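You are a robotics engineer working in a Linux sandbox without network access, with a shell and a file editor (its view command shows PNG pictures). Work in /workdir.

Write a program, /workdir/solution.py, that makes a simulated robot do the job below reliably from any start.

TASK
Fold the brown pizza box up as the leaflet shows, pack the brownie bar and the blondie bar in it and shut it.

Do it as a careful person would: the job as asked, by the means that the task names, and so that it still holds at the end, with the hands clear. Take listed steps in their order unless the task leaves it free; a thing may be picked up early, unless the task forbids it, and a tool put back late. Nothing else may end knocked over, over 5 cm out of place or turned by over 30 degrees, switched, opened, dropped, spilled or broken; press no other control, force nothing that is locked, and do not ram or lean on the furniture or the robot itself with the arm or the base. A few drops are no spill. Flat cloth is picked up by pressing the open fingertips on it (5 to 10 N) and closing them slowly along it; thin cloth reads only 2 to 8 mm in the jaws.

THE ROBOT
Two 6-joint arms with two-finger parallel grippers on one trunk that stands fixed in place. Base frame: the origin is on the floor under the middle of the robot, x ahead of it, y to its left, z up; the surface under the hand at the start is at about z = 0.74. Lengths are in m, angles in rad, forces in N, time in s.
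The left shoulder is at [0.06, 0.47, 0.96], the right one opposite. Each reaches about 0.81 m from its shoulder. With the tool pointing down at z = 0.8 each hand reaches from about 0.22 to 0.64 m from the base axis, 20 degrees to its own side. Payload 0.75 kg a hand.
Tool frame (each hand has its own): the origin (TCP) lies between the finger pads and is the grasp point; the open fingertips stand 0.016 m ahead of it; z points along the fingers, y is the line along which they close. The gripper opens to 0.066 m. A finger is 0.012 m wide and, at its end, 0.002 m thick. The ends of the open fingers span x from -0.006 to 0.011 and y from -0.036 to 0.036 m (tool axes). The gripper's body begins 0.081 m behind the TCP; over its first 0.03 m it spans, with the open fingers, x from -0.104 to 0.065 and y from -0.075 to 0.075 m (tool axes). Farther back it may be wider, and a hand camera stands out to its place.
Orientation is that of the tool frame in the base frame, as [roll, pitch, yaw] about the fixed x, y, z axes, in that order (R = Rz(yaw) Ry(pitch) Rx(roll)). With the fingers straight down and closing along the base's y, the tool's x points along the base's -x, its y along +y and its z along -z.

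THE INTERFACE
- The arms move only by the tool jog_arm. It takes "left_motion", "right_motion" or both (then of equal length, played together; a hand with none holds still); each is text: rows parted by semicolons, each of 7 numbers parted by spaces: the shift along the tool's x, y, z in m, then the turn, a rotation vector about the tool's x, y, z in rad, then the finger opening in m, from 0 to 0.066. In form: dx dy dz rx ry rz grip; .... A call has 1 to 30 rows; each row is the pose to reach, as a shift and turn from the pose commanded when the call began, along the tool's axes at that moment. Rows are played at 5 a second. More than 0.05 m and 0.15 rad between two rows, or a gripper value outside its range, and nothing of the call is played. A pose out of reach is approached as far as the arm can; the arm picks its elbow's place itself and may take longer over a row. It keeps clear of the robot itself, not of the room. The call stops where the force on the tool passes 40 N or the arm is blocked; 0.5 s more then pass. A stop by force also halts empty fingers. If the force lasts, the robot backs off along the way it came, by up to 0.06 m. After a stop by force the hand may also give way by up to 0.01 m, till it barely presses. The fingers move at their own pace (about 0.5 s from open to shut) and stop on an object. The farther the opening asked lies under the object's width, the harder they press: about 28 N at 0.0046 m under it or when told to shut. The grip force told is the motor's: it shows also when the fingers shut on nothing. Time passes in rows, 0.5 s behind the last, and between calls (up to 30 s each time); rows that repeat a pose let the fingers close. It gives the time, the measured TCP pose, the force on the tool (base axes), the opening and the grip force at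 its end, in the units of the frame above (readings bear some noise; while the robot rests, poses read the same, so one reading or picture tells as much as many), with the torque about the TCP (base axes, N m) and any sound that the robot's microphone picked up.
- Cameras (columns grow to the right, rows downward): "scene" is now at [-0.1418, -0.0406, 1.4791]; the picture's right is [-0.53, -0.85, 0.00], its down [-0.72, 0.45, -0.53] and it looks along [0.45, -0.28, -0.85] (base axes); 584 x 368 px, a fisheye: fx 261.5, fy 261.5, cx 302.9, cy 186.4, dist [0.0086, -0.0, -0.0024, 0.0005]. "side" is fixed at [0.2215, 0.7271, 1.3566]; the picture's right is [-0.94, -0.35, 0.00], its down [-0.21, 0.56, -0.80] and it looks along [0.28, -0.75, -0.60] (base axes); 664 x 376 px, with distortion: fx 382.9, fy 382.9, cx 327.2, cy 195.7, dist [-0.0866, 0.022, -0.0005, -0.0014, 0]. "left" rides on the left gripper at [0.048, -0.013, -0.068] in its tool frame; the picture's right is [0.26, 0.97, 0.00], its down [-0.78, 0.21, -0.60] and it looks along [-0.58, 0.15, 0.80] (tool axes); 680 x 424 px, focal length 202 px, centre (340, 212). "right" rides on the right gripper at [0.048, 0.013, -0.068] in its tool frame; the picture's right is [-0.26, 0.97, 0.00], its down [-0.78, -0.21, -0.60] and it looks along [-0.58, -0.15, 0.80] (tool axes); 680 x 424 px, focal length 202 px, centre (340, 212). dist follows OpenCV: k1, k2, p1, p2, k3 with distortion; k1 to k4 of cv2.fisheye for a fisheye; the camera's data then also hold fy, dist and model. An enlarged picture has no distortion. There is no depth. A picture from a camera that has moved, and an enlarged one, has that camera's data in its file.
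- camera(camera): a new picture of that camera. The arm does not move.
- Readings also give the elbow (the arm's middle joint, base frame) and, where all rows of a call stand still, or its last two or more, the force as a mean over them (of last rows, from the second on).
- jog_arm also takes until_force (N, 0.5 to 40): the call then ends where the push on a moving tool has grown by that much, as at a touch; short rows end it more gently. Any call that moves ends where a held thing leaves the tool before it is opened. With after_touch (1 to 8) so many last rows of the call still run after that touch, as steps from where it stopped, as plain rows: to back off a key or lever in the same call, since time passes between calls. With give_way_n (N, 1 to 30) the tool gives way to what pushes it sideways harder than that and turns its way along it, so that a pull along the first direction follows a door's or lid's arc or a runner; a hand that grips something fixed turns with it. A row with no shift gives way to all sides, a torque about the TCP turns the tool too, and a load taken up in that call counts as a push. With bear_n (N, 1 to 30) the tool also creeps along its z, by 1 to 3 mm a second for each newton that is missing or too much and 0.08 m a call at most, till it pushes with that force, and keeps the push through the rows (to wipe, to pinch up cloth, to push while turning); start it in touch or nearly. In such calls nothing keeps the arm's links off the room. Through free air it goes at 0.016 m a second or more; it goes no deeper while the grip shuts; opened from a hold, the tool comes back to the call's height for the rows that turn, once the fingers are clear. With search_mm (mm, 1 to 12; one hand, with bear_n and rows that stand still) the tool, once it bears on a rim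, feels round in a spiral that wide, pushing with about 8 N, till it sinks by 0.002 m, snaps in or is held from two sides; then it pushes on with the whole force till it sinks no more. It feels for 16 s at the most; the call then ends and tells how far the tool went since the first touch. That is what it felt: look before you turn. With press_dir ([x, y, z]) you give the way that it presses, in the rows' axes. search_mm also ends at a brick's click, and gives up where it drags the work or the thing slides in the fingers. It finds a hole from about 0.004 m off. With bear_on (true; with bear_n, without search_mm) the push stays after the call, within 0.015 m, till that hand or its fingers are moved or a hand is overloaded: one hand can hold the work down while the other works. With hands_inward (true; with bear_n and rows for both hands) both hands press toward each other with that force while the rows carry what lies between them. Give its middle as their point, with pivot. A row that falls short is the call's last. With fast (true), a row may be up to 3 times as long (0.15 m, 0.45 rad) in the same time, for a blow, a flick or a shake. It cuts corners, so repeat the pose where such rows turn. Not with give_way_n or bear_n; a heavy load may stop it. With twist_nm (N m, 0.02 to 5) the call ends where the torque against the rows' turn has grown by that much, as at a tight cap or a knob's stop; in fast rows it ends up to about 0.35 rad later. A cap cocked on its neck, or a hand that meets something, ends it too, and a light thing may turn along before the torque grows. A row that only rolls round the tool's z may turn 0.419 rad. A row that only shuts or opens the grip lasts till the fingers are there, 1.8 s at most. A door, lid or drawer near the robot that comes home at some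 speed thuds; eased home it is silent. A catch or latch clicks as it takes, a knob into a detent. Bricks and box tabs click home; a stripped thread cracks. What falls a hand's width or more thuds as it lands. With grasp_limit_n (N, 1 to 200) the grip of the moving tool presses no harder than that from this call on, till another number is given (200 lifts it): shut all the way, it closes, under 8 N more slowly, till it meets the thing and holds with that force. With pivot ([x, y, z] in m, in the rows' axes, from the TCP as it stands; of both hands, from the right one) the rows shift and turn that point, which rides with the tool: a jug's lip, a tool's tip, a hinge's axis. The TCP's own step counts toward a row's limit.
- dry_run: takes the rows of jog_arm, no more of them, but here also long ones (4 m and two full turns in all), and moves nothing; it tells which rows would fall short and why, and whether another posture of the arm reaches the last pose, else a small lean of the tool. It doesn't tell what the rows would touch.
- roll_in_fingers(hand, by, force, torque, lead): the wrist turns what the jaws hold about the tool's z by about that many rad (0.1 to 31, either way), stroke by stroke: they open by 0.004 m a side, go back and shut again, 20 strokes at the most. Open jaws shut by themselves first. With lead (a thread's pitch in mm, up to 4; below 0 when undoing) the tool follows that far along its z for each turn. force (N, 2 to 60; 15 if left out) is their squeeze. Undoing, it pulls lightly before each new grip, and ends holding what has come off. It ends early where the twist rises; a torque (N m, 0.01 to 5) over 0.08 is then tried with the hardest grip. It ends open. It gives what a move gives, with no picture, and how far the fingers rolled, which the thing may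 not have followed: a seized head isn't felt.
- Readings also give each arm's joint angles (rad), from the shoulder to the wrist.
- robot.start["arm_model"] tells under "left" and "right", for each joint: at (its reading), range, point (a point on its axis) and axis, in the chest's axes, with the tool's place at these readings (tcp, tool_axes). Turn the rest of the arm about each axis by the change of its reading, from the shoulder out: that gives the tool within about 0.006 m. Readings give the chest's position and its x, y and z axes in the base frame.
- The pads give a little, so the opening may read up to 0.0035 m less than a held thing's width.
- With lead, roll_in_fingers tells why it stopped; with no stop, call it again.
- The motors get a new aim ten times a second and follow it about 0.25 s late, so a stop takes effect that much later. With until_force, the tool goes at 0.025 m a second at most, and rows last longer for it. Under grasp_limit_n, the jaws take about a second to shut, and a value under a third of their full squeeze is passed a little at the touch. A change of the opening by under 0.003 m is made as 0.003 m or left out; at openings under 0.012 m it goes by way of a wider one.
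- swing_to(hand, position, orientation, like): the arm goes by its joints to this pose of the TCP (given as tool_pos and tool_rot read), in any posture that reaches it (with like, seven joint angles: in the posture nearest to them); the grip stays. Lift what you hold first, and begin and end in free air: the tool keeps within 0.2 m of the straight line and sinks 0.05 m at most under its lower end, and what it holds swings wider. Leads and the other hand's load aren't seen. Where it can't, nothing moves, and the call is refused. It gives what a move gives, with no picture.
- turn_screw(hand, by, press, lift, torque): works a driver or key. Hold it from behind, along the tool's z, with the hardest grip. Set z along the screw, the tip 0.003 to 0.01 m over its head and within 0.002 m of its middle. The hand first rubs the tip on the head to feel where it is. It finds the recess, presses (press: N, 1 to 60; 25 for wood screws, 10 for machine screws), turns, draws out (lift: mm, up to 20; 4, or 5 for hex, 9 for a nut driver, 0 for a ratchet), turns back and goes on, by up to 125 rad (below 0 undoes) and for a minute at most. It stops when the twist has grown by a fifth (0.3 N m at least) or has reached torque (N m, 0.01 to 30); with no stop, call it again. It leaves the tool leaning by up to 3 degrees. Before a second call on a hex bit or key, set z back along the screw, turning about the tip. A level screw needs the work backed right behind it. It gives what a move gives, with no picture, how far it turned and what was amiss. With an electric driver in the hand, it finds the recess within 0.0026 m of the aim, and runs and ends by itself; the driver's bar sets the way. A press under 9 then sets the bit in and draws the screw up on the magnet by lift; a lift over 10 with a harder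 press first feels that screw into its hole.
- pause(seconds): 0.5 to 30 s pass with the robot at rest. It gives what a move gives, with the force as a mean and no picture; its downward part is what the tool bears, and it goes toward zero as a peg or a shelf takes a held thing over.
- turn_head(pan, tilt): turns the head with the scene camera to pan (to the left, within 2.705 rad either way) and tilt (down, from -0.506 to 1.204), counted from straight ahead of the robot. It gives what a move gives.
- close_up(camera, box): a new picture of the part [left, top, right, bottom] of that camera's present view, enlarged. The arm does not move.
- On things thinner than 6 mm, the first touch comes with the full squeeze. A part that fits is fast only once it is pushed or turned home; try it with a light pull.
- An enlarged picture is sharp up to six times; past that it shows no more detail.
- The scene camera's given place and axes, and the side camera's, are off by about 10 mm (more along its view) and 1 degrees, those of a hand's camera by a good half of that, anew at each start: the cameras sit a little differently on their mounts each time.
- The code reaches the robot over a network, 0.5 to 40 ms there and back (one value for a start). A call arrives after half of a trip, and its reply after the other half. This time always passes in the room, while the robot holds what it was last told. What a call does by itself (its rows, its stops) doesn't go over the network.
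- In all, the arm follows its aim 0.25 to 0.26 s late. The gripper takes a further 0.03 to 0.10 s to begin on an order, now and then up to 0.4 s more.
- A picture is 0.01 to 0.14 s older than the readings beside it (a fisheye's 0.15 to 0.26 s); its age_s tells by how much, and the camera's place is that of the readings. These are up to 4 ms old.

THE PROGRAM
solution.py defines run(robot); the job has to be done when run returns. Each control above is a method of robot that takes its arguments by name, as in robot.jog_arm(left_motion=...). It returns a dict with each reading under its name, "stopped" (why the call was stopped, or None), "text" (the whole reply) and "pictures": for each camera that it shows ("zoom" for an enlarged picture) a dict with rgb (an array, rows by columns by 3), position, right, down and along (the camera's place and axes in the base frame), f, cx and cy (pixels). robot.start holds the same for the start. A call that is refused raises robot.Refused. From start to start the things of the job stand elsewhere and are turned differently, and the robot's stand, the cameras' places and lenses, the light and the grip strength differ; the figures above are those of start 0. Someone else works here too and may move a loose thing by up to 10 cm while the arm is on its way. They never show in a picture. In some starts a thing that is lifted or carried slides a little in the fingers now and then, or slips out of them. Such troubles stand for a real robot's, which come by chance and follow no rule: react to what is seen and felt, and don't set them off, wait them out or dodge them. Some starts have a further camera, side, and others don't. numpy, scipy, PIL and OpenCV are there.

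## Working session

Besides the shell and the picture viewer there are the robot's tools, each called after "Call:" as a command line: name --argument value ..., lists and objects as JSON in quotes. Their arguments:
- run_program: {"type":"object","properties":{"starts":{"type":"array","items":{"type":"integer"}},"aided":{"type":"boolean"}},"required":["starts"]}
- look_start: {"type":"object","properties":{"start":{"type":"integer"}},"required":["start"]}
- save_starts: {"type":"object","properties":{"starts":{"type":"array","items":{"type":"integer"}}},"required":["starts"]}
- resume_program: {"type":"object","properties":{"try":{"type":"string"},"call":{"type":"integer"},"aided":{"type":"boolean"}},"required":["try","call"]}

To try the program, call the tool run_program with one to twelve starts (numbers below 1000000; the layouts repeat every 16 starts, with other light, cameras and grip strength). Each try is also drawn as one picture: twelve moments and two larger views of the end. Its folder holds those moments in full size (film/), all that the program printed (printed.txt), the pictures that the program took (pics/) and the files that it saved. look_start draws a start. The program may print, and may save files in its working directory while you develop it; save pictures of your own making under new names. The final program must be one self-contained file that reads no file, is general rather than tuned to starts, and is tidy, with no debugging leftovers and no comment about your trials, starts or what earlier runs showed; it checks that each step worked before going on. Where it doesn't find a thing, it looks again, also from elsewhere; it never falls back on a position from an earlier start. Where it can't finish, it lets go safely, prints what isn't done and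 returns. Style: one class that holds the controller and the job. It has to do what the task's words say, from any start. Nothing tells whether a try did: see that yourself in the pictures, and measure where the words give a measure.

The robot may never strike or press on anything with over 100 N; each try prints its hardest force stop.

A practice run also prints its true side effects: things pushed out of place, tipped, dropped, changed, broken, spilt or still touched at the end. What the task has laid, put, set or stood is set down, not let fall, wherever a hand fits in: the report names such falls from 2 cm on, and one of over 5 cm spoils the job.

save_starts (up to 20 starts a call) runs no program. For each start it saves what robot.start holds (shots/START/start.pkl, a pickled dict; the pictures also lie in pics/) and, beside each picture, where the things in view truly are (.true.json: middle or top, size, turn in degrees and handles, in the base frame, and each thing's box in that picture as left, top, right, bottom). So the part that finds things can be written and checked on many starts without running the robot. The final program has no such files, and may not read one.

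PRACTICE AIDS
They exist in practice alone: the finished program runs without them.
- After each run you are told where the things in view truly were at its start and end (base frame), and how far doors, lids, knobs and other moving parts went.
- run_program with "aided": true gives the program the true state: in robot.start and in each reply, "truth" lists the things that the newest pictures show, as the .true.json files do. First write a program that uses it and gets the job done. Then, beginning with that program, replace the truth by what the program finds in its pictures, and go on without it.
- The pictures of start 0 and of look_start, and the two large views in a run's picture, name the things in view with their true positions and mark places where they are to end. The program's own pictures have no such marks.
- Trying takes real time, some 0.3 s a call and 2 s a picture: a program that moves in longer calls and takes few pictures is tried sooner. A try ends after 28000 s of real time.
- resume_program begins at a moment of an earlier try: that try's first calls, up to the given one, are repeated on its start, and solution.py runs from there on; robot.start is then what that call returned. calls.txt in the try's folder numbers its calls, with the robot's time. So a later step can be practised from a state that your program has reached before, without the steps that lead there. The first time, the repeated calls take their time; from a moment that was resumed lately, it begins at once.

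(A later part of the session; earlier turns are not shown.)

```bash
cd /workdir && ls && cat solution.py && cat dev.py && cat e.py && cat mk.sh
```

```text
__pycache__
dev.py
e.py
edit1.py
edit2.py
ev.py
evs.py
fing.py
flat0.py
geo.py
job.py
job_v1.py
job_v2.py
kin0.py
lib0.py
lib1.py
mk.sh
mock.py
mont.py
pics
runs
shots
show.py
solution.py
srch.py
start0
t1.py
t10.py
t11.py
t12.py
t13.py
t14.py
t15.py
t16.py
t17.py
t18.py
t19.py
t2.py
t3.py
t4.py
t5.py
t6.py
t7.py
t8.py
t9.py
tile.py
tmp
top.py
vis.py
import sys; sys.path.insert(0,'/workdir')
from dev import *
def run(robot):
    Dev(robot).run()
"""dev harness: truth, checkpoints"""
import pickle,sys,time,os,traceback
from job import *
np.set_printoptions(precision=1,suppress=True,linewidth=220)
def nm(n):
    n=n.replace('brown pizza box ','').replace('left','near').replace('right','far').replace('lid wing','wing').replace('lid flap','flap')
    return {'front wall':'front','wall top':'top','inner wall':'inner','back wall':'back'}.get(n,n)
SHORT=lambda n:''.join(w[0] for w in n.split()).upper() if ' ' in n else n
def where():
    f=sys._getframe(1); names=[]
    while f: names.append(f.f_code.co_name); f=f.f_back
    return '/'.join([n for n in names if n not in('note_lean','solve','queue','line','play','settle','call','jog_arm','travel','swing','rise','warn','persist','run','bend','hover') and n[0] not in '_<'][:2])
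class Dev(PizzaBoxPacker):
    d=np.zeros(3)
    def __init__(s,robot,state=None):
        s.mock=(type(robot).__name__=='Mock'); s.n=0; s.truth={}; s.shots=[]; s.shown={}
        super().__init__(robot); s.absorb(robot.start)
        if state:
            s.__dict__.update(pickle.load(open('/workdir/runs/'+state+'.pkl','rb'))); s.shown={}; s.absorb(robot.start); s.mock=(type(robot).__name__=='Mock')
            if s.mock:
                for a in s.arms: robot.put(a.name,a.sent)
                s.reading=robot.st
            s.n0=s.n
    def resync(s):
        for a in s.arms: a.aim=s.joints(a); a.sent=a.aim-JOINT_SAG; a.force=NONE; a.grip=1000*s.reading[a.name+'_grip_width']
        if not s.mock: s.angles.update(s.true_angles())
    def absorb(s,r):
        for t in r.get('truth') or []: s.truth[nm(t['name'])]=t
    def call(s,control,**a):
        s.n+=1; r=super().call(control,**a); s.absorb(r)
        if r.get('stopped'): print('STOPPED',s.n,where(),r['stopped'][:90])
        if not s.mock:
            for l in r.get('text','').split('\n'):
                if 'lick' in l or 'thud' in l: print('SOUND',s.n,l[:100])
        if control=='jog_arm' and ('short' in r.get('text','') or 'clear' in r.get('text','')): print('TEXT',[l for l in r['text'].split('\n') if 'short' in l or 'clear' in l])
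        return r
    def save(s,name):
        print('CHECKPOINT',name,'call',s.n,'t',s.reading['clock'],flush=True)
        pickle.dump({k:v for k,v in s.__dict__.items() if k not in('robot','reading','shots')},open(name+'.pkl','wb'))
    def true_box(s):
        t=s.truth['brown pizza box']; y=t['yaw']; a=None
        for n in('back','front'):
            if n in s.truth and a is None:
                ax=s.truth[n]['axis']; a=np.degrees(np.arctan2(ax[1],ax[0])); a=(a+90)%180-90
        y=y+90*np.round((a-y)/90)
        if abs(a-y)<.6: y=a
        return np.array([t['centre'][0]*1000,t['centre'][1]*1000,y])
    def true_angles(s): return {n:s.truth[n]['now'] for n in PANELS if n in s.truth and 'now' in s.truth[n]}
    def hand_view(s,arm):
        v=super().hand_view(arm)
        if s.truth:
            w=SimpleNamespace(**v.__dict__); w.rgb=v.rgb.astype(np.uint8)
            pickle.dump(dict(view=w,arm=arm.name,box=s.true_box(),angles=s.true_angles(),est=s.box.copy(),est_angles=dict(s.angles),truth=dict(s.truth),offsets=arm.offsets,mount=arm.mount),open(f'view{s.n:03d}.pkl','wb'))
        return v
    def fit(s,view,box,angles,spreads,reaches):
        if s.mock: return SimpleNamespace(view=view,box=s.box,angles=s.angles,good=np.ones(len(PANELS))*20,expected=np.ones(len(PANELS))*20,sure=True,score=1,doubt={k:1 for k in PANELS})
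        return super().fit(view,box,angles,spreads,reaches)
    def queue(s,arm,joints,grip,force):
        super().queue(arm,joints,grip,NONE if s.mock else force); arm.force=force
        if s.mock and not s.__dict__.get('quick'):
            from mock import cloud
            from scipy.spatial import cKDTree
            G=np.stack(np.meshgrid(np.arange(-142,143,6.),np.arange(-204,376,6.),[0.]),-1).reshape(-1,3); k=blank_panel(G).astype(int)-1; G,k=G[k>=0],k[k>=0]
            A,S=panel_poses(s.box,s.angles); P=np.einsum('nij,nj->ni',A[k],G)+S[k]
            d,i=cKDTree(P).query(cloud(joints+arm.offsets,arm.sign,grip,False)); j=d.argmin()
            if d[j]<6: print('WARN box',arm.name,list(PANELS)[k[i[j]]].replace(' ','_'),round(d[j]),where())
    def find_bar(s,view,name,*a):
        t=s.truth.get(name+' bar'); tr=t and np.array([*np.array(t['centre'][:2])*1000,t['yaw']])
        if s.mock:
            B=s.__dict__.setdefault('mbars',{})
            if a[1]==150: B[name]=a[0]; print('WARN moved',name,a[0],s.robot.calls)
            return B.get(name,tr)
        p=super().find_bar(view,name,*a)
        if t and p is not None and abs(tr-p).max()>8: print('   true-seen',tr-p)
        return p
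    def holds_bar(s,arm): return (s.mock and sys._getframe(1).f_code.co_name!='withdraw') or super().holds_bar(arm)
    def opening(s,arm): return 5 if s.mock and sys._getframe(1).f_code.co_name=='roll_inner_wall' else super().opening(arm)
    def find_fingers(s,*a):
        if not s.mock: return super().find_fingers(*a)
    def adjust(s,*a):
        if s.mock: return 0
        return super().adjust(*a)
    def calibrate(s):
        super().calibrate()
        for arm in s.arms: print('  ',np.degrees(arm.offsets),arm.mount[:3],np.degrees(arm.mount[3:]))
    def find_box(s,view,turns,shift):
        if s.mock: return 1,(s.true_box() if turns==90 else s.box)
        return super().find_box(view,turns,shift)
    def free_places(s,*a):
        if not s.mock: return super().free_places(*a)
        top=s.from_above
        def clean(*b):
            t=top(*b); x,y=np.moveaxis(t.places,-1,0); on=(x+y>250)&(x-y<872+(s.robot.n!=9)*100) if s.robot.n in(3,9,14) else (y>-500)&(x>230)
            t.light=1.*on; t.yellow=t.red=0*t.light
            for n in BARS:
                p=s.find_bar(None,n,0,0); t.light[(abs((t.places-p[:2])@turn(Z,p[2])[:2,:2])<BAR[:2]/2+6).all(-1)]=0
            return t
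        s.from_above=clean; r=super().free_places(*a); del s.from_above; return r
    def interpret(s,view,ranges,states,slack):
        if s.mock and states: s.angles.update(states[0])
        if s.mock and ranges:
            f=sys._getframe(2); f=f.f_back if f.f_code.co_name in('hover','look') else f; who=f.f_code.co_name; k=next(iter(ranges))
            s.angles.update({'pry':{k:25*f.f_locals.get('attempt',0)},'crease_side':{k:85},'pinch_fold':{k:sum(ranges[k])/1.1*.62-4},'raise_front':{'front':50},
                'pry_lid':{'flap':26*f.f_locals.get('attempt',0),'lid':7*f.f_locals.get('attempt',0)},'raise_back':dict(back=30,lid=8,flap=0)}.get(who,{}))
        return super().interpret(view,ranges,states,slack)
    def note_lean(s,arm,m):
        d=np.degrees(np.linalg.norm(m[3:])/30); k=(arm.name,where()); L=s.__dict__.setdefault('leans',{})
        if d>L.get(k,0)+3: L[k]=d; print('WARN lean',arm.name,round(d),round(np.linalg.norm(m[:3]),1),where())
    def note_fit(s,view,fit,ranges,states,slack):
        if not s.mock: pickle.dump((ranges,states,slack),open(f'args{s.n:03d}.pkl','wb'))
        o=[f'  fit#{s.n} {where().split("/")[-1] if 0 else sys._getframe(2).f_code.co_name} {fit.good.sum():.0f}/{fit.expected.sum():.0f}','' if fit.sure else 'UNSURE','dbox',fit.box-s.box]
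        if s.truth:
            A=s.true_angles(); o+=['true-fit',s.true_box()-fit.box,' '.join(f'{SHORT(k)}:{fit.angles[k]:.0f}/{A[k]:.0f}' for k in A if abs(fit.angles[k]-A[k])>2.5 or abs(fit.angles[k]-s.angles[k])>1)]
        print(*o,flush=True)
    def note(s,tag,arm=None,tip=TIP,goal=None):
        o=[tag]
        if arm is not None:
            p=s.pose(arm,tip)[0]; o+=[p] if goal is None else ['err',p-goal]
        if s.truth:
            A=s.true_angles(); o.append(' '.join(f'{SHORT(k)}={v:.0f}' for k,v in A.items() if abs(v-s.shown.get(k,0))>1.5))
            s.shown.update({k:v for k,v in A.items() if abs(v-s.shown.get(k,0))>1.5})
            d=s.true_box()-s.box
            if abs(d-s.d).max()>1.0: o+=['BOX',d]; s.d=d
            if s.truth['brown pizza box'].get('tilt'): o+=['TILT',s.truth['brown pizza box']['tilt']]
        print(*o,flush=True)
"""edit helper: from e import *; rep(a,b); cut(first,last,new); done()"""
class S: s=open('/workdir/job.py').read()
def rep(a,b,n=1):
    assert S.s.count(a)==n,(S.s.count(a),a); S.s=S.s.replace(a,b)
def cut(first,last,new):
    i=S.s.index(first); j=S.s.index(last,i+1) if last else len(S.s); S.s=S.s[:i]+new+S.s[j:]
def done(): open('/workdir/job.py','w').write(S.s); compile(S.s,'job','exec')
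#!/bin/bash
cd /workdir; printf '%s\n' "$@" | xargs -P2 -I{} sh -c 'python3 mock.py {} 2>&1 | tr -s " " > tmp/m{}.txt'
for n in "$@"; do echo "== $n"; grep -v "fold_ear 1[0-9] \|press_tabs.* 1[0-9] \|pry.* [3-9] call\|pry.* 1[0-9] call\|right flap\|\[407.7\|\[420.2" tmp/m$n.txt; done
```

```bash
cd /workdir && sed -n 1,520p job.py
```

```text
"""Folds a flat pizza box, packs two bars into it and shuts it.

Lengths are in mm and fold angles in degrees. The box's frame has its origin under the middle of
the floor panel, u across the blank (away from the robot), v toward the lid and z up.
"""
import itertools
import re
from types import SimpleNamespace

import cv2
import numpy as np
from scipy.ndimage import gaussian_filter1d, map_coordinates
from scipy.optimize import least_squares
from scipy.spatial import cKDTree
from scipy.spatial.transform import Rotation

U, V, Z = np.eye(3)
NONE = np.zeros(3)
TABLE = 740.0

# The arms: joint ranges, and how the soft joints sag, stick and yield.
JOINT_LOW = np.array([-3.05, -1.81, 0.33, -3.05, -1.83, -3.05])
JOINT_HIGH = np.array([3.05, 1.22, 3.1, 3.05, 2.2, 3.05])
JOINT_SAG = np.array([0, 17, 11, 0, 2, 0]) * 1e-3
JOINT_STICK = np.array([6, 14, 8, 5, 5, 6]) * 1e-3
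JOINT_STIFFNESS = np.array([75.0, 250, 240, 70, 90, 30])
FLANGE = np.array([[0.0, 0, 1], [0, 1, 0], [-1, 0, 0]])
OPEN = 66.0
TIP = np.array([1.5, 0, 16])
UPRIGHT = np.array([0, 0, 0, 0, 1.5, 0])
HAND = np.array([(x, y * side, z) for x, y, z in ((66, 28, -64), (66, 28, -100), (35, 75, -81), (-104, 22, -81)) for side in (-1, 1)])
PLATE = (180, 833)

# The blank: panel -> (parent, outline). The outline's first and last corners lie on its hinge.
CARD = 1.8
PANELS = {
    'floor': (None, [(-91, -94.6), (91, -94.6), (91, 94.6), (-91, 94.6)]),
    'front': ('floor', [(-91, -94.6), (-91, -146.6), (91, -146.6), (91, -94.6)]),
    'top': ('front', [(-88.5, -146.6), (-88.5, -151.3), (88.5, -151.3), (88.5, -146.6)]),
    'inner': ('top', [(-88.5, -151.3), (-85.5, -202.3), (-67, -202.3), (-66, -204.5), (-33, -204.5),
                      (-32, -202.3), (32, -202.3), (33, -204.5), (66, -204.5), (67, -202.3),
                      (85.5, -202.3), (88.5, -151.3)]),
    'back': ('floor', [(91, 94.6), (91, 146.7), (-91, 146.7), (-91, 94.6)]),
    'lid': ('back', [(87.6, 146.7), (87.6, 329.3), (-87.6, 329.3), (-87.6, 146.7)]),
    'flap': ('lid', [(83.5, 329.3), (71.5, 374.3), (-71.5, 374.3), (-83.5, 329.3)]),
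    'far side': ('floor', [(91, -92.1), (143, -92.1), (143, 92.1), (91, 92.1)]),
    'far front ear': ('far side', [(93, -92.1), (93, -152.5), (131.5, -152.5), (141.5, -133), (141.5, -92.1)]),
    'far back ear': ('far side', [(141.5, 92.1), (141.5, 130), (131.5, 149), (93, 149), (93, 92.1)]),
    'far wing': ('lid', [(87.6, 151.5), (96, 153), (106, 159.5), (114, 168), (122, 181), (132.5, 201),
                         (132.5, 307.3), (87.6, 325)]),
}
PANELS.update({name.replace('far', 'near'): (parent.replace('far', 'near'), [(-u, v) for u, v in outline[::-1]])
               for name, (parent, outline) in PANELS.items() if 'far' in name})
SLOTS = [np.array([(31.5 * k, -89), (68.5 * k, -92.5)]) for k in (-1, 1)]
SIDES = {'near': -1, 'far': 1}

# Where both arms reach the walls, and the lid, best: x, y and turn.
WALL_WORK = np.array([402.0, 8, 4])
LID_WORK = np.array([415.0, -35, 10])
GAZES = ((0.05, 0.95), (-0.35, 0.95), (0.35, 0.95))
# The way of the finger that swings the lid over: its distance from the hinge, the back wall's and the lid's angle.
LID_SWING = ((168, 40, 10), (168, 50, 12), (165, 60, 16), (160, 70, 22), (100, 76, 24), (52, 83, 26), (54, 90, 30),
             (56, 91, 36), (60, 91, 45), (64, 91, 51), (68, 91, 57), (72, 90, 64))

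# The way of the two fingertips that roll the inner wall over: v and z of the one on it and of the one behind the front wall.
ROLL = ((-195, 68, -225, 26), (-152, 80, -182, 38), (-128, 90, -158, 48), (-104, 94, -134, 52), (-82, 93, -114, 48),
        (-68, 87, -108, 44), (-58, 76, -108, 44), (-54, 64, -110, 43), (-54, 54, -112, 42), (-71, 52, -115, 42),
        (-76, 40, -112, 38), (-82, 27, -106, 27), (-85, 17, -100, 17))
# How the front wall and the lid may have come to rest.
FRONT_STATES = [dict(zip(('front', 'top', 'inner'), angles)) for angles in (
    (90, 90, 90), (85, 35, 92), (50, 28, 70), (50, 35, 30), (45, 3, 20), (15, 35, 25), (0, 3, 20), (0, 0, 0))]
LID_STATES = [dict(zip(('back', 'lid'), angles)) for angles in (
    (88, 92), (88, 85), (88, 77), (85, 62), (70, 50), (45, 36), (45, 20), (30, 8), (10, 5), (0, 0))]

BAR = np.array([121.0, 51, 20])
BARS = ('brownie', 'blondie')


class Setback(Exception):
    """A move was stopped, or a step did not work."""


def sin(degrees):
    return np.sin(np.radians(degrees))


def cos(degrees):
    return np.cos(np.radians(degrees))


def unit(vector):
    return vector / np.linalg.norm(vector, axis=-1, keepdims=True)


def dot(first, second):
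    return np.sum(first * second, -1)


def spin(vector):
    """The rotation matrix of a rotation vector."""
    return cv2.Rodrigues(np.asarray(vector, float))[0]


def turn(axis, degrees):
    return spin(axis * np.radians(degrees))


def spin_of(matrix):
    return Rotation.from_matrix(matrix).as_rotvec()


def tool_axes(fingers, closing):
    """The tool's axes with the fingers along one direction, closing as nearly as may be along another."""
    z = unit(np.asarray(fingers, float))
    y = unit(closing - z * (z @ closing))
    return np.column_stack([np.cross(y, z), y, z])


def forward(joints, sign):
    """The TCP, the tool's axes and the TCP's Jacobian (m per rad) of the arm on that side."""
    point, axes, hinges = np.array([60, 470.0 * sign, 960]), np.eye(3), []
    links = ((-sign * Z, NONE), (V, (60, 0, 300)), (V, (300, 0, 0)), (-sign * U, NONE), (V, NONE),
             (-sign * U, (199.7, 0, 0)))
    for angle, (axis, link) in zip(joints - [0, 0, np.pi / 2, 0, 0, 0], links):
        hinges.append((axes @ axis, point))
        axes = axes @ spin(axis * angle)
        point = point + axes @ link
    directions, places = np.array(hinges).transpose(1, 0, 2)
    return point, axes @ FLANGE, np.cross(directions, point - places).T / 1000


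def inverse(point, axes, sign, near):
    """The joint angles, nearest to the given ones, that put the tool there."""
    wrist = point - axes[:, 2] * 199.7 - [60, 470 * sign, 960]
    upper, kink = np.hypot(60, 300), np.arctan2(60, 300)
    reach = np.clip(np.linalg.norm(wrist), 50, upper + 299.99)
    waist = -sign * np.arctan2(wrist[1], wrist[0])
    shoulder = np.arccos(unit(wrist)[2]) - np.arccos((upper ** 2 + reach ** 2 - 9e4) / (2 * upper * reach)) - kink
    elbow = np.pi - np.arccos((upper ** 2 + 9e4 - reach ** 2) / (600 * upper)) + kink
    rest = (spin(-sign * waist * Z) @ spin((shoulder + elbow - np.pi / 2) * V)).T @ axes @ FLANGE.T
    postures = [np.array([waist, shoulder, elbow, -sign * np.arctan2(k * rest[1, 0], -k * rest[2, 0]),
                          k * np.arccos(np.clip(rest[0, 0], -1, 1)), -sign * np.arctan2(k * rest[0, 1], k * rest[0, 2])])
                for k in (1, -1)]
    return min(postures, key=lambda joints: abs(joints - near).sum())


def project(view, points):
    """Pixel places of points given in the base frame; NaN behind the camera."""
    x, y, z = np.moveaxis((points - view.place) @ view.axes, -1, 0)
    z = np.where(z > 5, z, np.nan)
    x, y = x / z, y / z
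    if view.fisheye is not None:
        radius = np.hypot(x, y) + 1e-9
        angle = np.arctan(radius)
        scale = angle * np.polyval([*view.fisheye[::-1], 1], angle ** 2) / radius
        x, y = x * scale, y * scale
    return np.stack([x, y], -1) * view.focal + view.centre


def sample(image, pixels):
    """A one-channel picture's values at pixel places; 0 outside it."""
    pixels = np.nan_to_num(pixels, nan=-9.0) - 0.5
    return map_coordinates(image, [pixels[..., 1], pixels[..., 0]], order=1)


def panel_poses(box, angles):
    """The rotations and the shifts that carry the panels from the flat blank to the base frame."""
    poses = {'floor': (turn(Z, box[2]), np.array([box[0], box[1], TABLE]))}
    for name, (parent, outline) in PANELS.items():
        if parent:
            first, last = (np.array([*outline[k], CARD / 2]) for k in (0, -1))
            fold = turn(unit(first - last), angles.get(name, 0))
            axes, shift = poses[parent]
            poses[name] = axes @ fold, axes @ (first - fold @ first) + shift
    return [np.array(part) for part in zip(*poses.values())]


def blank_map():
    """The number of the panel at each place of the flat blank, at half a mm a cell; 0 beside it."""
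    cells = np.zeros((1600, 800), np.uint8)
    for number, (_, outline) in enumerate(PANELS.values(), 1):
        cv2.fillPoly(cells, [np.int32((np.array(outline) + (200, 400)) * 32 - 8)], number, shift=4)
    return cells


def blank_edges():
    """Points along the blank's cuts and creases: panel number, place, direction and whether a crease."""
    rows = []
    for number, (name, (parent, outline)) in enumerate(PANELS.items()):
        hinges = [np.array([line[0], line[-1]]) for owner, line in PANELS.values() if owner == name] + SLOTS
        corners = np.array(outline, float)
        for k, (first, last) in enumerate(zip(corners, np.roll(corners, -1, 0))):
            count = int(np.linalg.norm(last - first) / 5)
            for part in (np.arange(count) + 1) / (count + 1):
                place = first + (last - first) * part
                if not any((place > hinge.min(0) - 3).all() and (place < hinge.max(0) + 3).all() for hinge in hinges):
                    rows.append((number, *place, CARD / 2, *unit(last - first), 0, parent and k == len(corners) - 1))
    rows = np.array(rows, float)
    return SimpleNamespace(panel=rows[:, 0].astype(int), place=rows[:, 1:4], along=rows[:, 4:7], crease=rows[:, 7] > 0)


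BLANK, EDGES = blank_map(), blank_edges()
PARENTS = np.array([list(PANELS).index(parent or name) for name, (parent, _) in PANELS.items()])


def blank_panel(places):
    """The panel's number (from 1) at places of the flat blank."""
    cells = np.clip(np.nan_to_num((places[..., :2] + (200, 400)) * 2), 0, (799, 1599)).astype(int)
    return BLANK[cells[..., 1], cells[..., 0]]


def first_panel(poses, eye, points):
    """Which panel the rays from the eye through points meet first (-1: none), and how far behind them."""
    rays, lengths = unit(points - eye), np.linalg.norm(points - eye, axis=-1)
    panel, depth = np.full(len(points), -1), np.full(len(points), np.inf)
    for number, (axes, shift) in enumerate(zip(*poses)):
        start, ways = (eye - shift) @ axes, rays @ axes
        far = (CARD / 2 - start[2]) / np.where(abs(ways[:, 2]) > 1e-6, ways[:, 2], 1e-6)
        hit = (far > 0) & (far < depth) & (blank_panel(start + ways * far[:, None]) == number + 1)
        panel[hit], depth[hit] = number, far[hit]
    return panel, depth - lengths


def peaks(scores, offsets, floor):
    """For each row of scores, where its best lies and whether that is a clear inner peak."""
    best = scores.argmax(1)
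    return offsets[best], (scores.max(1) > floor) & (best > 0) & (best < len(offsets) - 1)


def across(pixels, ahead, seen):
    """The distances of seen places from the lines through pixels and the pixels ahead of them."""
    way, gap = unit(ahead - pixels), seen - pixels
    return np.nan_to_num(gap[:, 0] * way[:, 1] - gap[:, 1] * way[:, 0])


class PizzaBoxPacker:
    """Drives both arms through the whole job."""

    def __init__(self, robot):
        self.robot = robot
        self.reading = robot.start
        self.box = WALL_WORK
        self.angles = {name: 0.0 for name in PANELS if name != 'floor'}
        self.packed = {}
        self.overview = None
        self.left, self.right = self.arms = [self.new_arm('left', 1), self.new_arm('right', -1)]

    # ------------------------------------------------------------------ arms

    def new_arm(self, name, sign):
        arm = SimpleNamespace(name=name, sign=sign, offsets=np.zeros(6), mount=np.zeros(6), grip=OPEN)
        self.restart(arm)
        return arm

    def restart(self, arm):
        """Drops an arm's queued rows and plans on from where it stands."""
        arm.aim, arm.rows, arm.force, arm.way = self.joints(arm), [], NONE, np.zeros(6)
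        arm.sent = arm.aim - JOINT_SAG

    def other(self, arm):
        return self.left if arm is self.right else self.right

    def call(self, control, **arguments):
        reply = getattr(self.robot, control)(**arguments)
        if 'left_tool_pos' in reply:
            self.reading = reply
        return reply

    def joints(self, arm):
        """The joint angles as read, refined by the finer reading of the tool's pose."""
        axes = Rotation.from_euler('xyz', self.reading[arm.name + '_tool_rot']).as_matrix()
        coarse = np.delete(self.reading[arm.name + '_joint angles'], 2)
        return inverse(1000 * np.array(self.reading[arm.name + '_tool_pos']), axes, arm.sign, coarse)

    def opening(self, arm):
        return 1000 * self.reading[arm.name + '_grip_width']

    def box_frame(self, box=None):
        x, y, yaw = self.box if box is None else box
        return np.array([x, y, TABLE]), turn(Z, yaw)

    def pose(self, arm, tip=NONE, joints=None):
        """Where a point of the tool is, and the tool's axes, in the box's frame."""
        point, axes, _ = forward((self.joints(arm) if joints is None else joints) + arm.offsets, arm.sign)
        origin, frame = self.box_frame()
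        return (point + axes @ tip - origin) @ frame, frame.T @ axes

    def solve(self, arm, point, axes, near=None):
        """The joint angles for a pose of the TCP. At the end of its reach the tool leans a little."""
        def misses(joints):
            place, turned, _ = forward(joints + arm.offsets, arm.sign)
            return np.append(place - point + (turned - axes) @ TIP, 30 * spin_of(axes.T @ turned))

        origin, frame = self.box_frame()
        point, axes = origin + frame @ point, frame @ axes
        joints = inverse(point, axes, arm.sign, (arm.aim if near is None else near) + arm.offsets) - arm.offsets
        if (joints < JOINT_LOW).any() or (joints > JOINT_HIGH).any():
            joints = least_squares(misses, np.clip(joints, JOINT_LOW + 0.01, JOINT_HIGH - 0.01),
                                   bounds=(JOINT_LOW, JOINT_HIGH), ftol=1e-4).x
            self.note_lean(arm, misses(joints))
            if np.linalg.norm(misses(joints)) > 9:
                raise Setback('a pose is out of reach')
        return joints

    def queue(self, arm, joints, grip, force):
        """Adds a row whose command makes up for the joints' sag and friction and adds a push."""
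        arm.way = np.clip(arm.way + (joints - arm.aim) / 0.002, -1, 1)
        arm.aim, arm.grip, arm.force = joints, grip, force
        torque = forward(joints, arm.sign)[2].T @ self.box_frame()[1] @ force
        last = arm.rows[-1][0] if arm.rows else arm.sent
        command = joints - JOINT_SAG + JOINT_STICK * arm.way + torque / JOINT_STIFFNESS
        (start, start_axes, _), (end, end_axes, _) = forward(last, arm.sign), forward(command, arm.sign)
        rows = 1 + int(max(np.linalg.norm(end - start) / 44, np.linalg.norm(spin_of(start_axes.T @ end_axes)) / 0.146))
        arm.rows += [(row, grip) for row in np.linspace(last, command, rows + 1)[1:]]

    def line(self, arm, point=None, axes=None, tip=TIP, grip=None, force=NONE, step=20.0, rows=1):
        """Queues a straight move of a point of the tool; what is left out stays as it is."""
        start, start_axes = self.pose(arm, tip, arm.aim)
        start_grip, start_force = arm.grip, arm.force
        shift = NONE if point is None else point - start
        twist = NONE if axes is None else spin_of(start_axes.T @ axes)
        widen = 0 if grip is None else grip - start_grip
        rows = int(np.ceil(max(rows, np.linalg.norm(shift) / step, np.linalg.norm(twist) / 0.12,
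                               np.linalg.norm(force - start_force) / 4)))
        for part in np.arange(1, rows + 1) / rows:
            now = start_axes @ spin(twist * part)
            self.queue(arm, self.solve(arm, start + shift * part - now @ tip, now), start_grip + widen * part,
                       start_force + (force - start_force) * part)

    def swing(self, arm, point, axes, tip=TIP, grip=None):
        """Queues a move by the joints through free air."""
        start = arm.aim
        goal = self.solve(arm, point - axes @ tip, axes, near=UPRIGHT)
        places = [forward(start + (goal - start) * part, arm.sign) for part in np.linspace(0, 1, 6)]
        effort = max(max(np.linalg.norm(b[0] - a[0]) / 28, np.linalg.norm(spin_of(a[1].T @ b[1])) / 0.115)
                     for a, b in zip(places, places[1:]))
        rows = int(5 * effort) + 1
        for part in np.arange(1, rows + 1) / rows:
            self.queue(arm, start + (goal - start) * part, arm.grip if grip is None else grip, NONE)

    def motion(self, arm, count):
        """So many of an arm's queued rows as text for jog_arm."""
        start, start_axes, _ = forward(arm.sent, arm.sign)
        texts = []
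        for joints, grip in (arm.rows + arm.rows[-1:] * count)[:count]:
            point, axes, _ = forward(joints, arm.sign)
            row = (*(point - start) @ start_axes / 1000, *spin_of(start_axes.T @ axes), np.clip(grip, 0, OPEN) / 1000)
            texts.append(' '.join(f'{value:.6f}' for value in row))
        return '; '.join(texts)

    def play(self, **options):
        """Plays the queued rows of both arms together. They go on where the jaws merely lost something."""
        while moving := [arm for arm in self.arms if arm.rows]:
            count = min(30, max(len(arm.rows) for arm in moving))
            motions = {arm.name + '_motion': self.motion(arm, count) for arm in moving}
            stop = self.call('jog_arm', **motions, **options)['stopped']
            if not stop:
                for arm in moving:
                    arm.sent, arm.rows = arm.rows[:count][-1][0], arm.rows[count:]
            elif 'held thing' in stop and (row := re.search(r'row (\d+)', stop)):
                for arm in self.arms:
                    rows = arm.rows[int(row[1]) - 1:] or arm.rows[-1:] or [(arm.sent, arm.grip)]
                    arm.sent = self.joints(arm) - JOINT_SAG
                    arm.rows = [((arm.sent + rows[0][0]) / 2, rows[0][1]), *rows]
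            else:
                for arm in self.arms:
                    self.restart(arm)
                raise Setback(stop)

    def settle(self, *arms, tries=2):
        """Plays the rows, which end in free air, and corrects what the arms fell short by."""
        goals = [arm.aim for arm in arms]
        pending = list(zip(arms, goals))
        for _ in range(tries):
            for arm, goal in pending:
                self.queue(arm, goal, arm.grip, NONE)
            self.play()
            for arm, _ in pending:
                reached = self.joints(arm)
                arm.sent, arm.aim = arm.sent + reached - arm.aim, reached
            pending = [(arm, goal) for arm, goal in pending
                       if np.linalg.norm(self.pose(arm, TIP)[0] - self.pose(arm, TIP, goal)[0]) > 1.5]
            if not pending:
                break

    def facing(self, arm, fingers, closing):
        """Tool axes with the jaws along that line and the camera on the shoulder's side."""
        axes = tool_axes(fingers, closing)
        return axes if axes[:, 0] @ self.homeward(arm) > 0 else axes @ turn(Z, 180)

    def homeward(self, arm):
        """The level direction from the box to an arm's shoulder, in the box's frame."""
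        origin, frame = self.box_frame()
        return unit((np.array([60, 470 * arm.sign, TABLE]) - origin) @ frame)

    def within_reach(self, arm, point, axes):
        """A place for the fingertips, drawn toward the shoulder as far as it takes to keep the elbow bent."""
        origin, frame = self.box_frame()
        for step in range(0, 200, 5):
            place = point + step * self.homeward(arm)
            if inverse(origin + frame @ (place - axes @ TIP), frame @ axes, arm.sign, UPRIGHT)[2] > 0.48:
                break
        return place

    def rise(self, arm, height):
        point, axes = self.pose(arm, TIP, arm.aim)
        for level in np.linspace(point[2], height, 1 + max(0, int(np.ceil((height - point[2]) / 40))))[1:]:
            above = np.array([*point[:2], level])
            self.line(arm, self.within_reach(arm, above, axes) if level > 70 else above)

    def skyline(self, first, last):
        """How high the box stands near the way between two points."""
        axes, shifts = (part[EDGES.panel] for part in panel_poses(NONE, self.angles))
        points = np.einsum('nij,nj->ni', axes, EDGES.place) + shifts
        gaps = np.linalg.norm(points[:, None, :2] - np.linspace(first, last, 12)[:, :2], axis=2).min(1)
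        return np.max(points[gaps < 70, 2], initial=TABLE) - TABLE

    def travel(self, arm, point, axes, tip=TIP, grip=None, height=90):
        """Queues a move up, over the box and down to a pose."""
        if height >= 90:
            height = max(height, self.skyline(self.pose(arm, TIP, arm.aim)[0], point) + 35)
        self.rise(arm, height)
        above = point + Z * max(0, height - point[2]) + axes @ (TIP - tip)
        self.swing(arm, self.within_reach(arm, above, axes), axes, grip=grip)
        self.line(arm, point, axes, tip)

    def park(self, *arms):
        origin, frame = self.box_frame()
        for arm in arms:
            point = (np.array([320, 330 * arm.sign, TABLE + 260]) - origin) @ frame
            self.travel(arm, point, frame.T @ tool_axes(-Z, V), grip=OPEN, height=130)
        self.play()

    def stand_by(self, arm):
        """Takes a hand up and back toward its shoulder, out of the other's way."""
        self.travel(arm, np.array([20, 200 * arm.sign, 140.0]), self.facing(arm, -Z - 0.15 * self.homeward(arm), U))
        self.play()

    def limit_grip(self, arm, newtons):
        self.play()
        self.line(arm)
        self.play(grasp_limit_n=newtons)

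    def withdraw(self):
        """Lets go of whatever the hands touch, setting a held bar down first, and parks them."""
        arms = sorted(self.arms, key=lambda arm: -arm.force[2])
        for arm in arms:
            arm.rows, arm.aim, arm.force = [], self.joints(arm), NONE
            arm.grip = 0 if self.holds_bar(arm) else self.opening(arm)
        for arm in arms:
            self.line(arm, rows=2)
            point, axes = self.pose(arm, TIP)
            if self.holds_bar(arm):
                point[2] = 10
                self.line(arm, point, step=6)
            if point[2] < 200:
                self.line(arm, grip=min(self.opening(arm) + 25, OPEN), rows=4)
                self.line(arm, self.within_reach(arm, point - 55 * axes[:, 2], axes), step=12)
            self.limit_grip(arm, 200)
        self.park(*self.arms)

    # ---------------------------------------------------------------- seeing

    def camera_pose(self, arm, joints, offsets, mount):
        """A hand camera's place and its axes (right, down, along) in the base frame."""
        point, axes, _ = forward(joints + offsets, arm.sign)
        place, camera = self.camera_mount(arm, mount)
        return point + axes @ place, axes @ camera

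    def camera_mount(self, arm, mount):
        axes = tool_axes((-0.5767, 0.153 * arm.sign, 0.8025), np.array([0.2562 * arm.sign, 0.9666, 0]))
        return (np.array([47.5, -12.6 * arm.sign, -68]) + mount[:3],
                spin(mount[3:]) @ np.column_stack([axes[:, 1], -axes[:, 0], axes[:, 2]]))

    def view(self, picture):
        rgb = picture['rgb'].astype(np.float32)
        return SimpleNamespace(
            rgb=rgb, white=np.median(rgb[rgb[..., 2] >= np.percentile(rgb[..., 2], 88)], 0),
            place=1000 * np.array(picture['position']),
            axes=np.column_stack([picture['right'], picture['down'], picture['along']]),
            focal=np.array([picture['f'], picture.get('fy', picture['f'])]),
            centre=np.array([picture['cx'], picture['cy']]),
            fisheye=picture['dist'] if picture.get('model') == 'fisheye' else None)

    def hand_view(self, arm):
        view = self.view(self.call('camera', camera=arm.name)['pictures'][arm.name])
        view.joints = self.joints(arm)
        view.place, view.axes = self.camera_pose(arm, view.joints, arm.offsets, arm.mount)
        return view

    def match_edges(self, view, box, angles, reach):
        """Finds the box's visible edges in a view, each within so many steps of where it should be.

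        A step is a pixel, or 0.9 mm if that is more. An edge shows as a change of colour against the
        table, as a dark groove where it is a flat crease, as a light line where it is cut and faces up,
        and otherwise as a change of shade.
        """
        poses = axes, shifts = panel_poses(box, angles)
        own = axes[EDGES.panel]
        points = np.einsum('nij,nj->ni', own, EDGES.place) + shifts[EDGES.panel]
        along, normal = np.einsum('nij,nj->ni', own, EDGES.along), own[:, :, 2]
        outward, rays = np.cross(along, normal), unit(points - view.place)
        pixel = np.linalg.norm(points - view.place, axis=1) / view.focal[0]
        step = np.maximum(pixel, 0.9)[:, None]
        sideways = unit(np.cross(rays, along))
        sideways *= np.sign(dot(sideways, outward) + 1e-9)[:, None]
        (inner, inner_gap), (outer, outer_gap) = (first_panel(poses, view.place, points + k * sideways * (2.5 * step + 1))
                                                  for k in (-1, 1))
        faces = axes[:, :, 2] * np.sign(dot(view.place - shifts, axes[:, :, 2]))[:, None]
        level = (outer >= 0) & (dot(faces[outer], faces[EDGES.panel]) > cos(10)) & (abs(outer_gap) < 12)
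        joined = EDGES.crease & (outer == PARENTS[EDGES.panel])
        topmost = ~EDGES.crease & (outward[:, 2] > 0.6) & (dot(outward, rays) < -0.6) & (outer_gap > -2)
        topmost &= (inner == EDGES.panel) | (inner_gap > 0) & ((inner >= 0) | (outer < 0))
        usable = topmost | (inner == EDGES.panel) & (joined | (outer_gap > -2) & ~level)
        usable &= np.linalg.norm(np.cross(rays, along), axis=1) > 0.3
        topmost &= outer >= 0
        skin = CARD / 2 * np.where(joined[:, None], unit(faces[EDGES.panel] + faces[outer] + 1e-9),
                                   normal * (np.sign(dot(sideways, normal)) * ~topmost)[:, None])

        offsets = np.arange(-reach - 4, reach + 4.1, 0.5)
```

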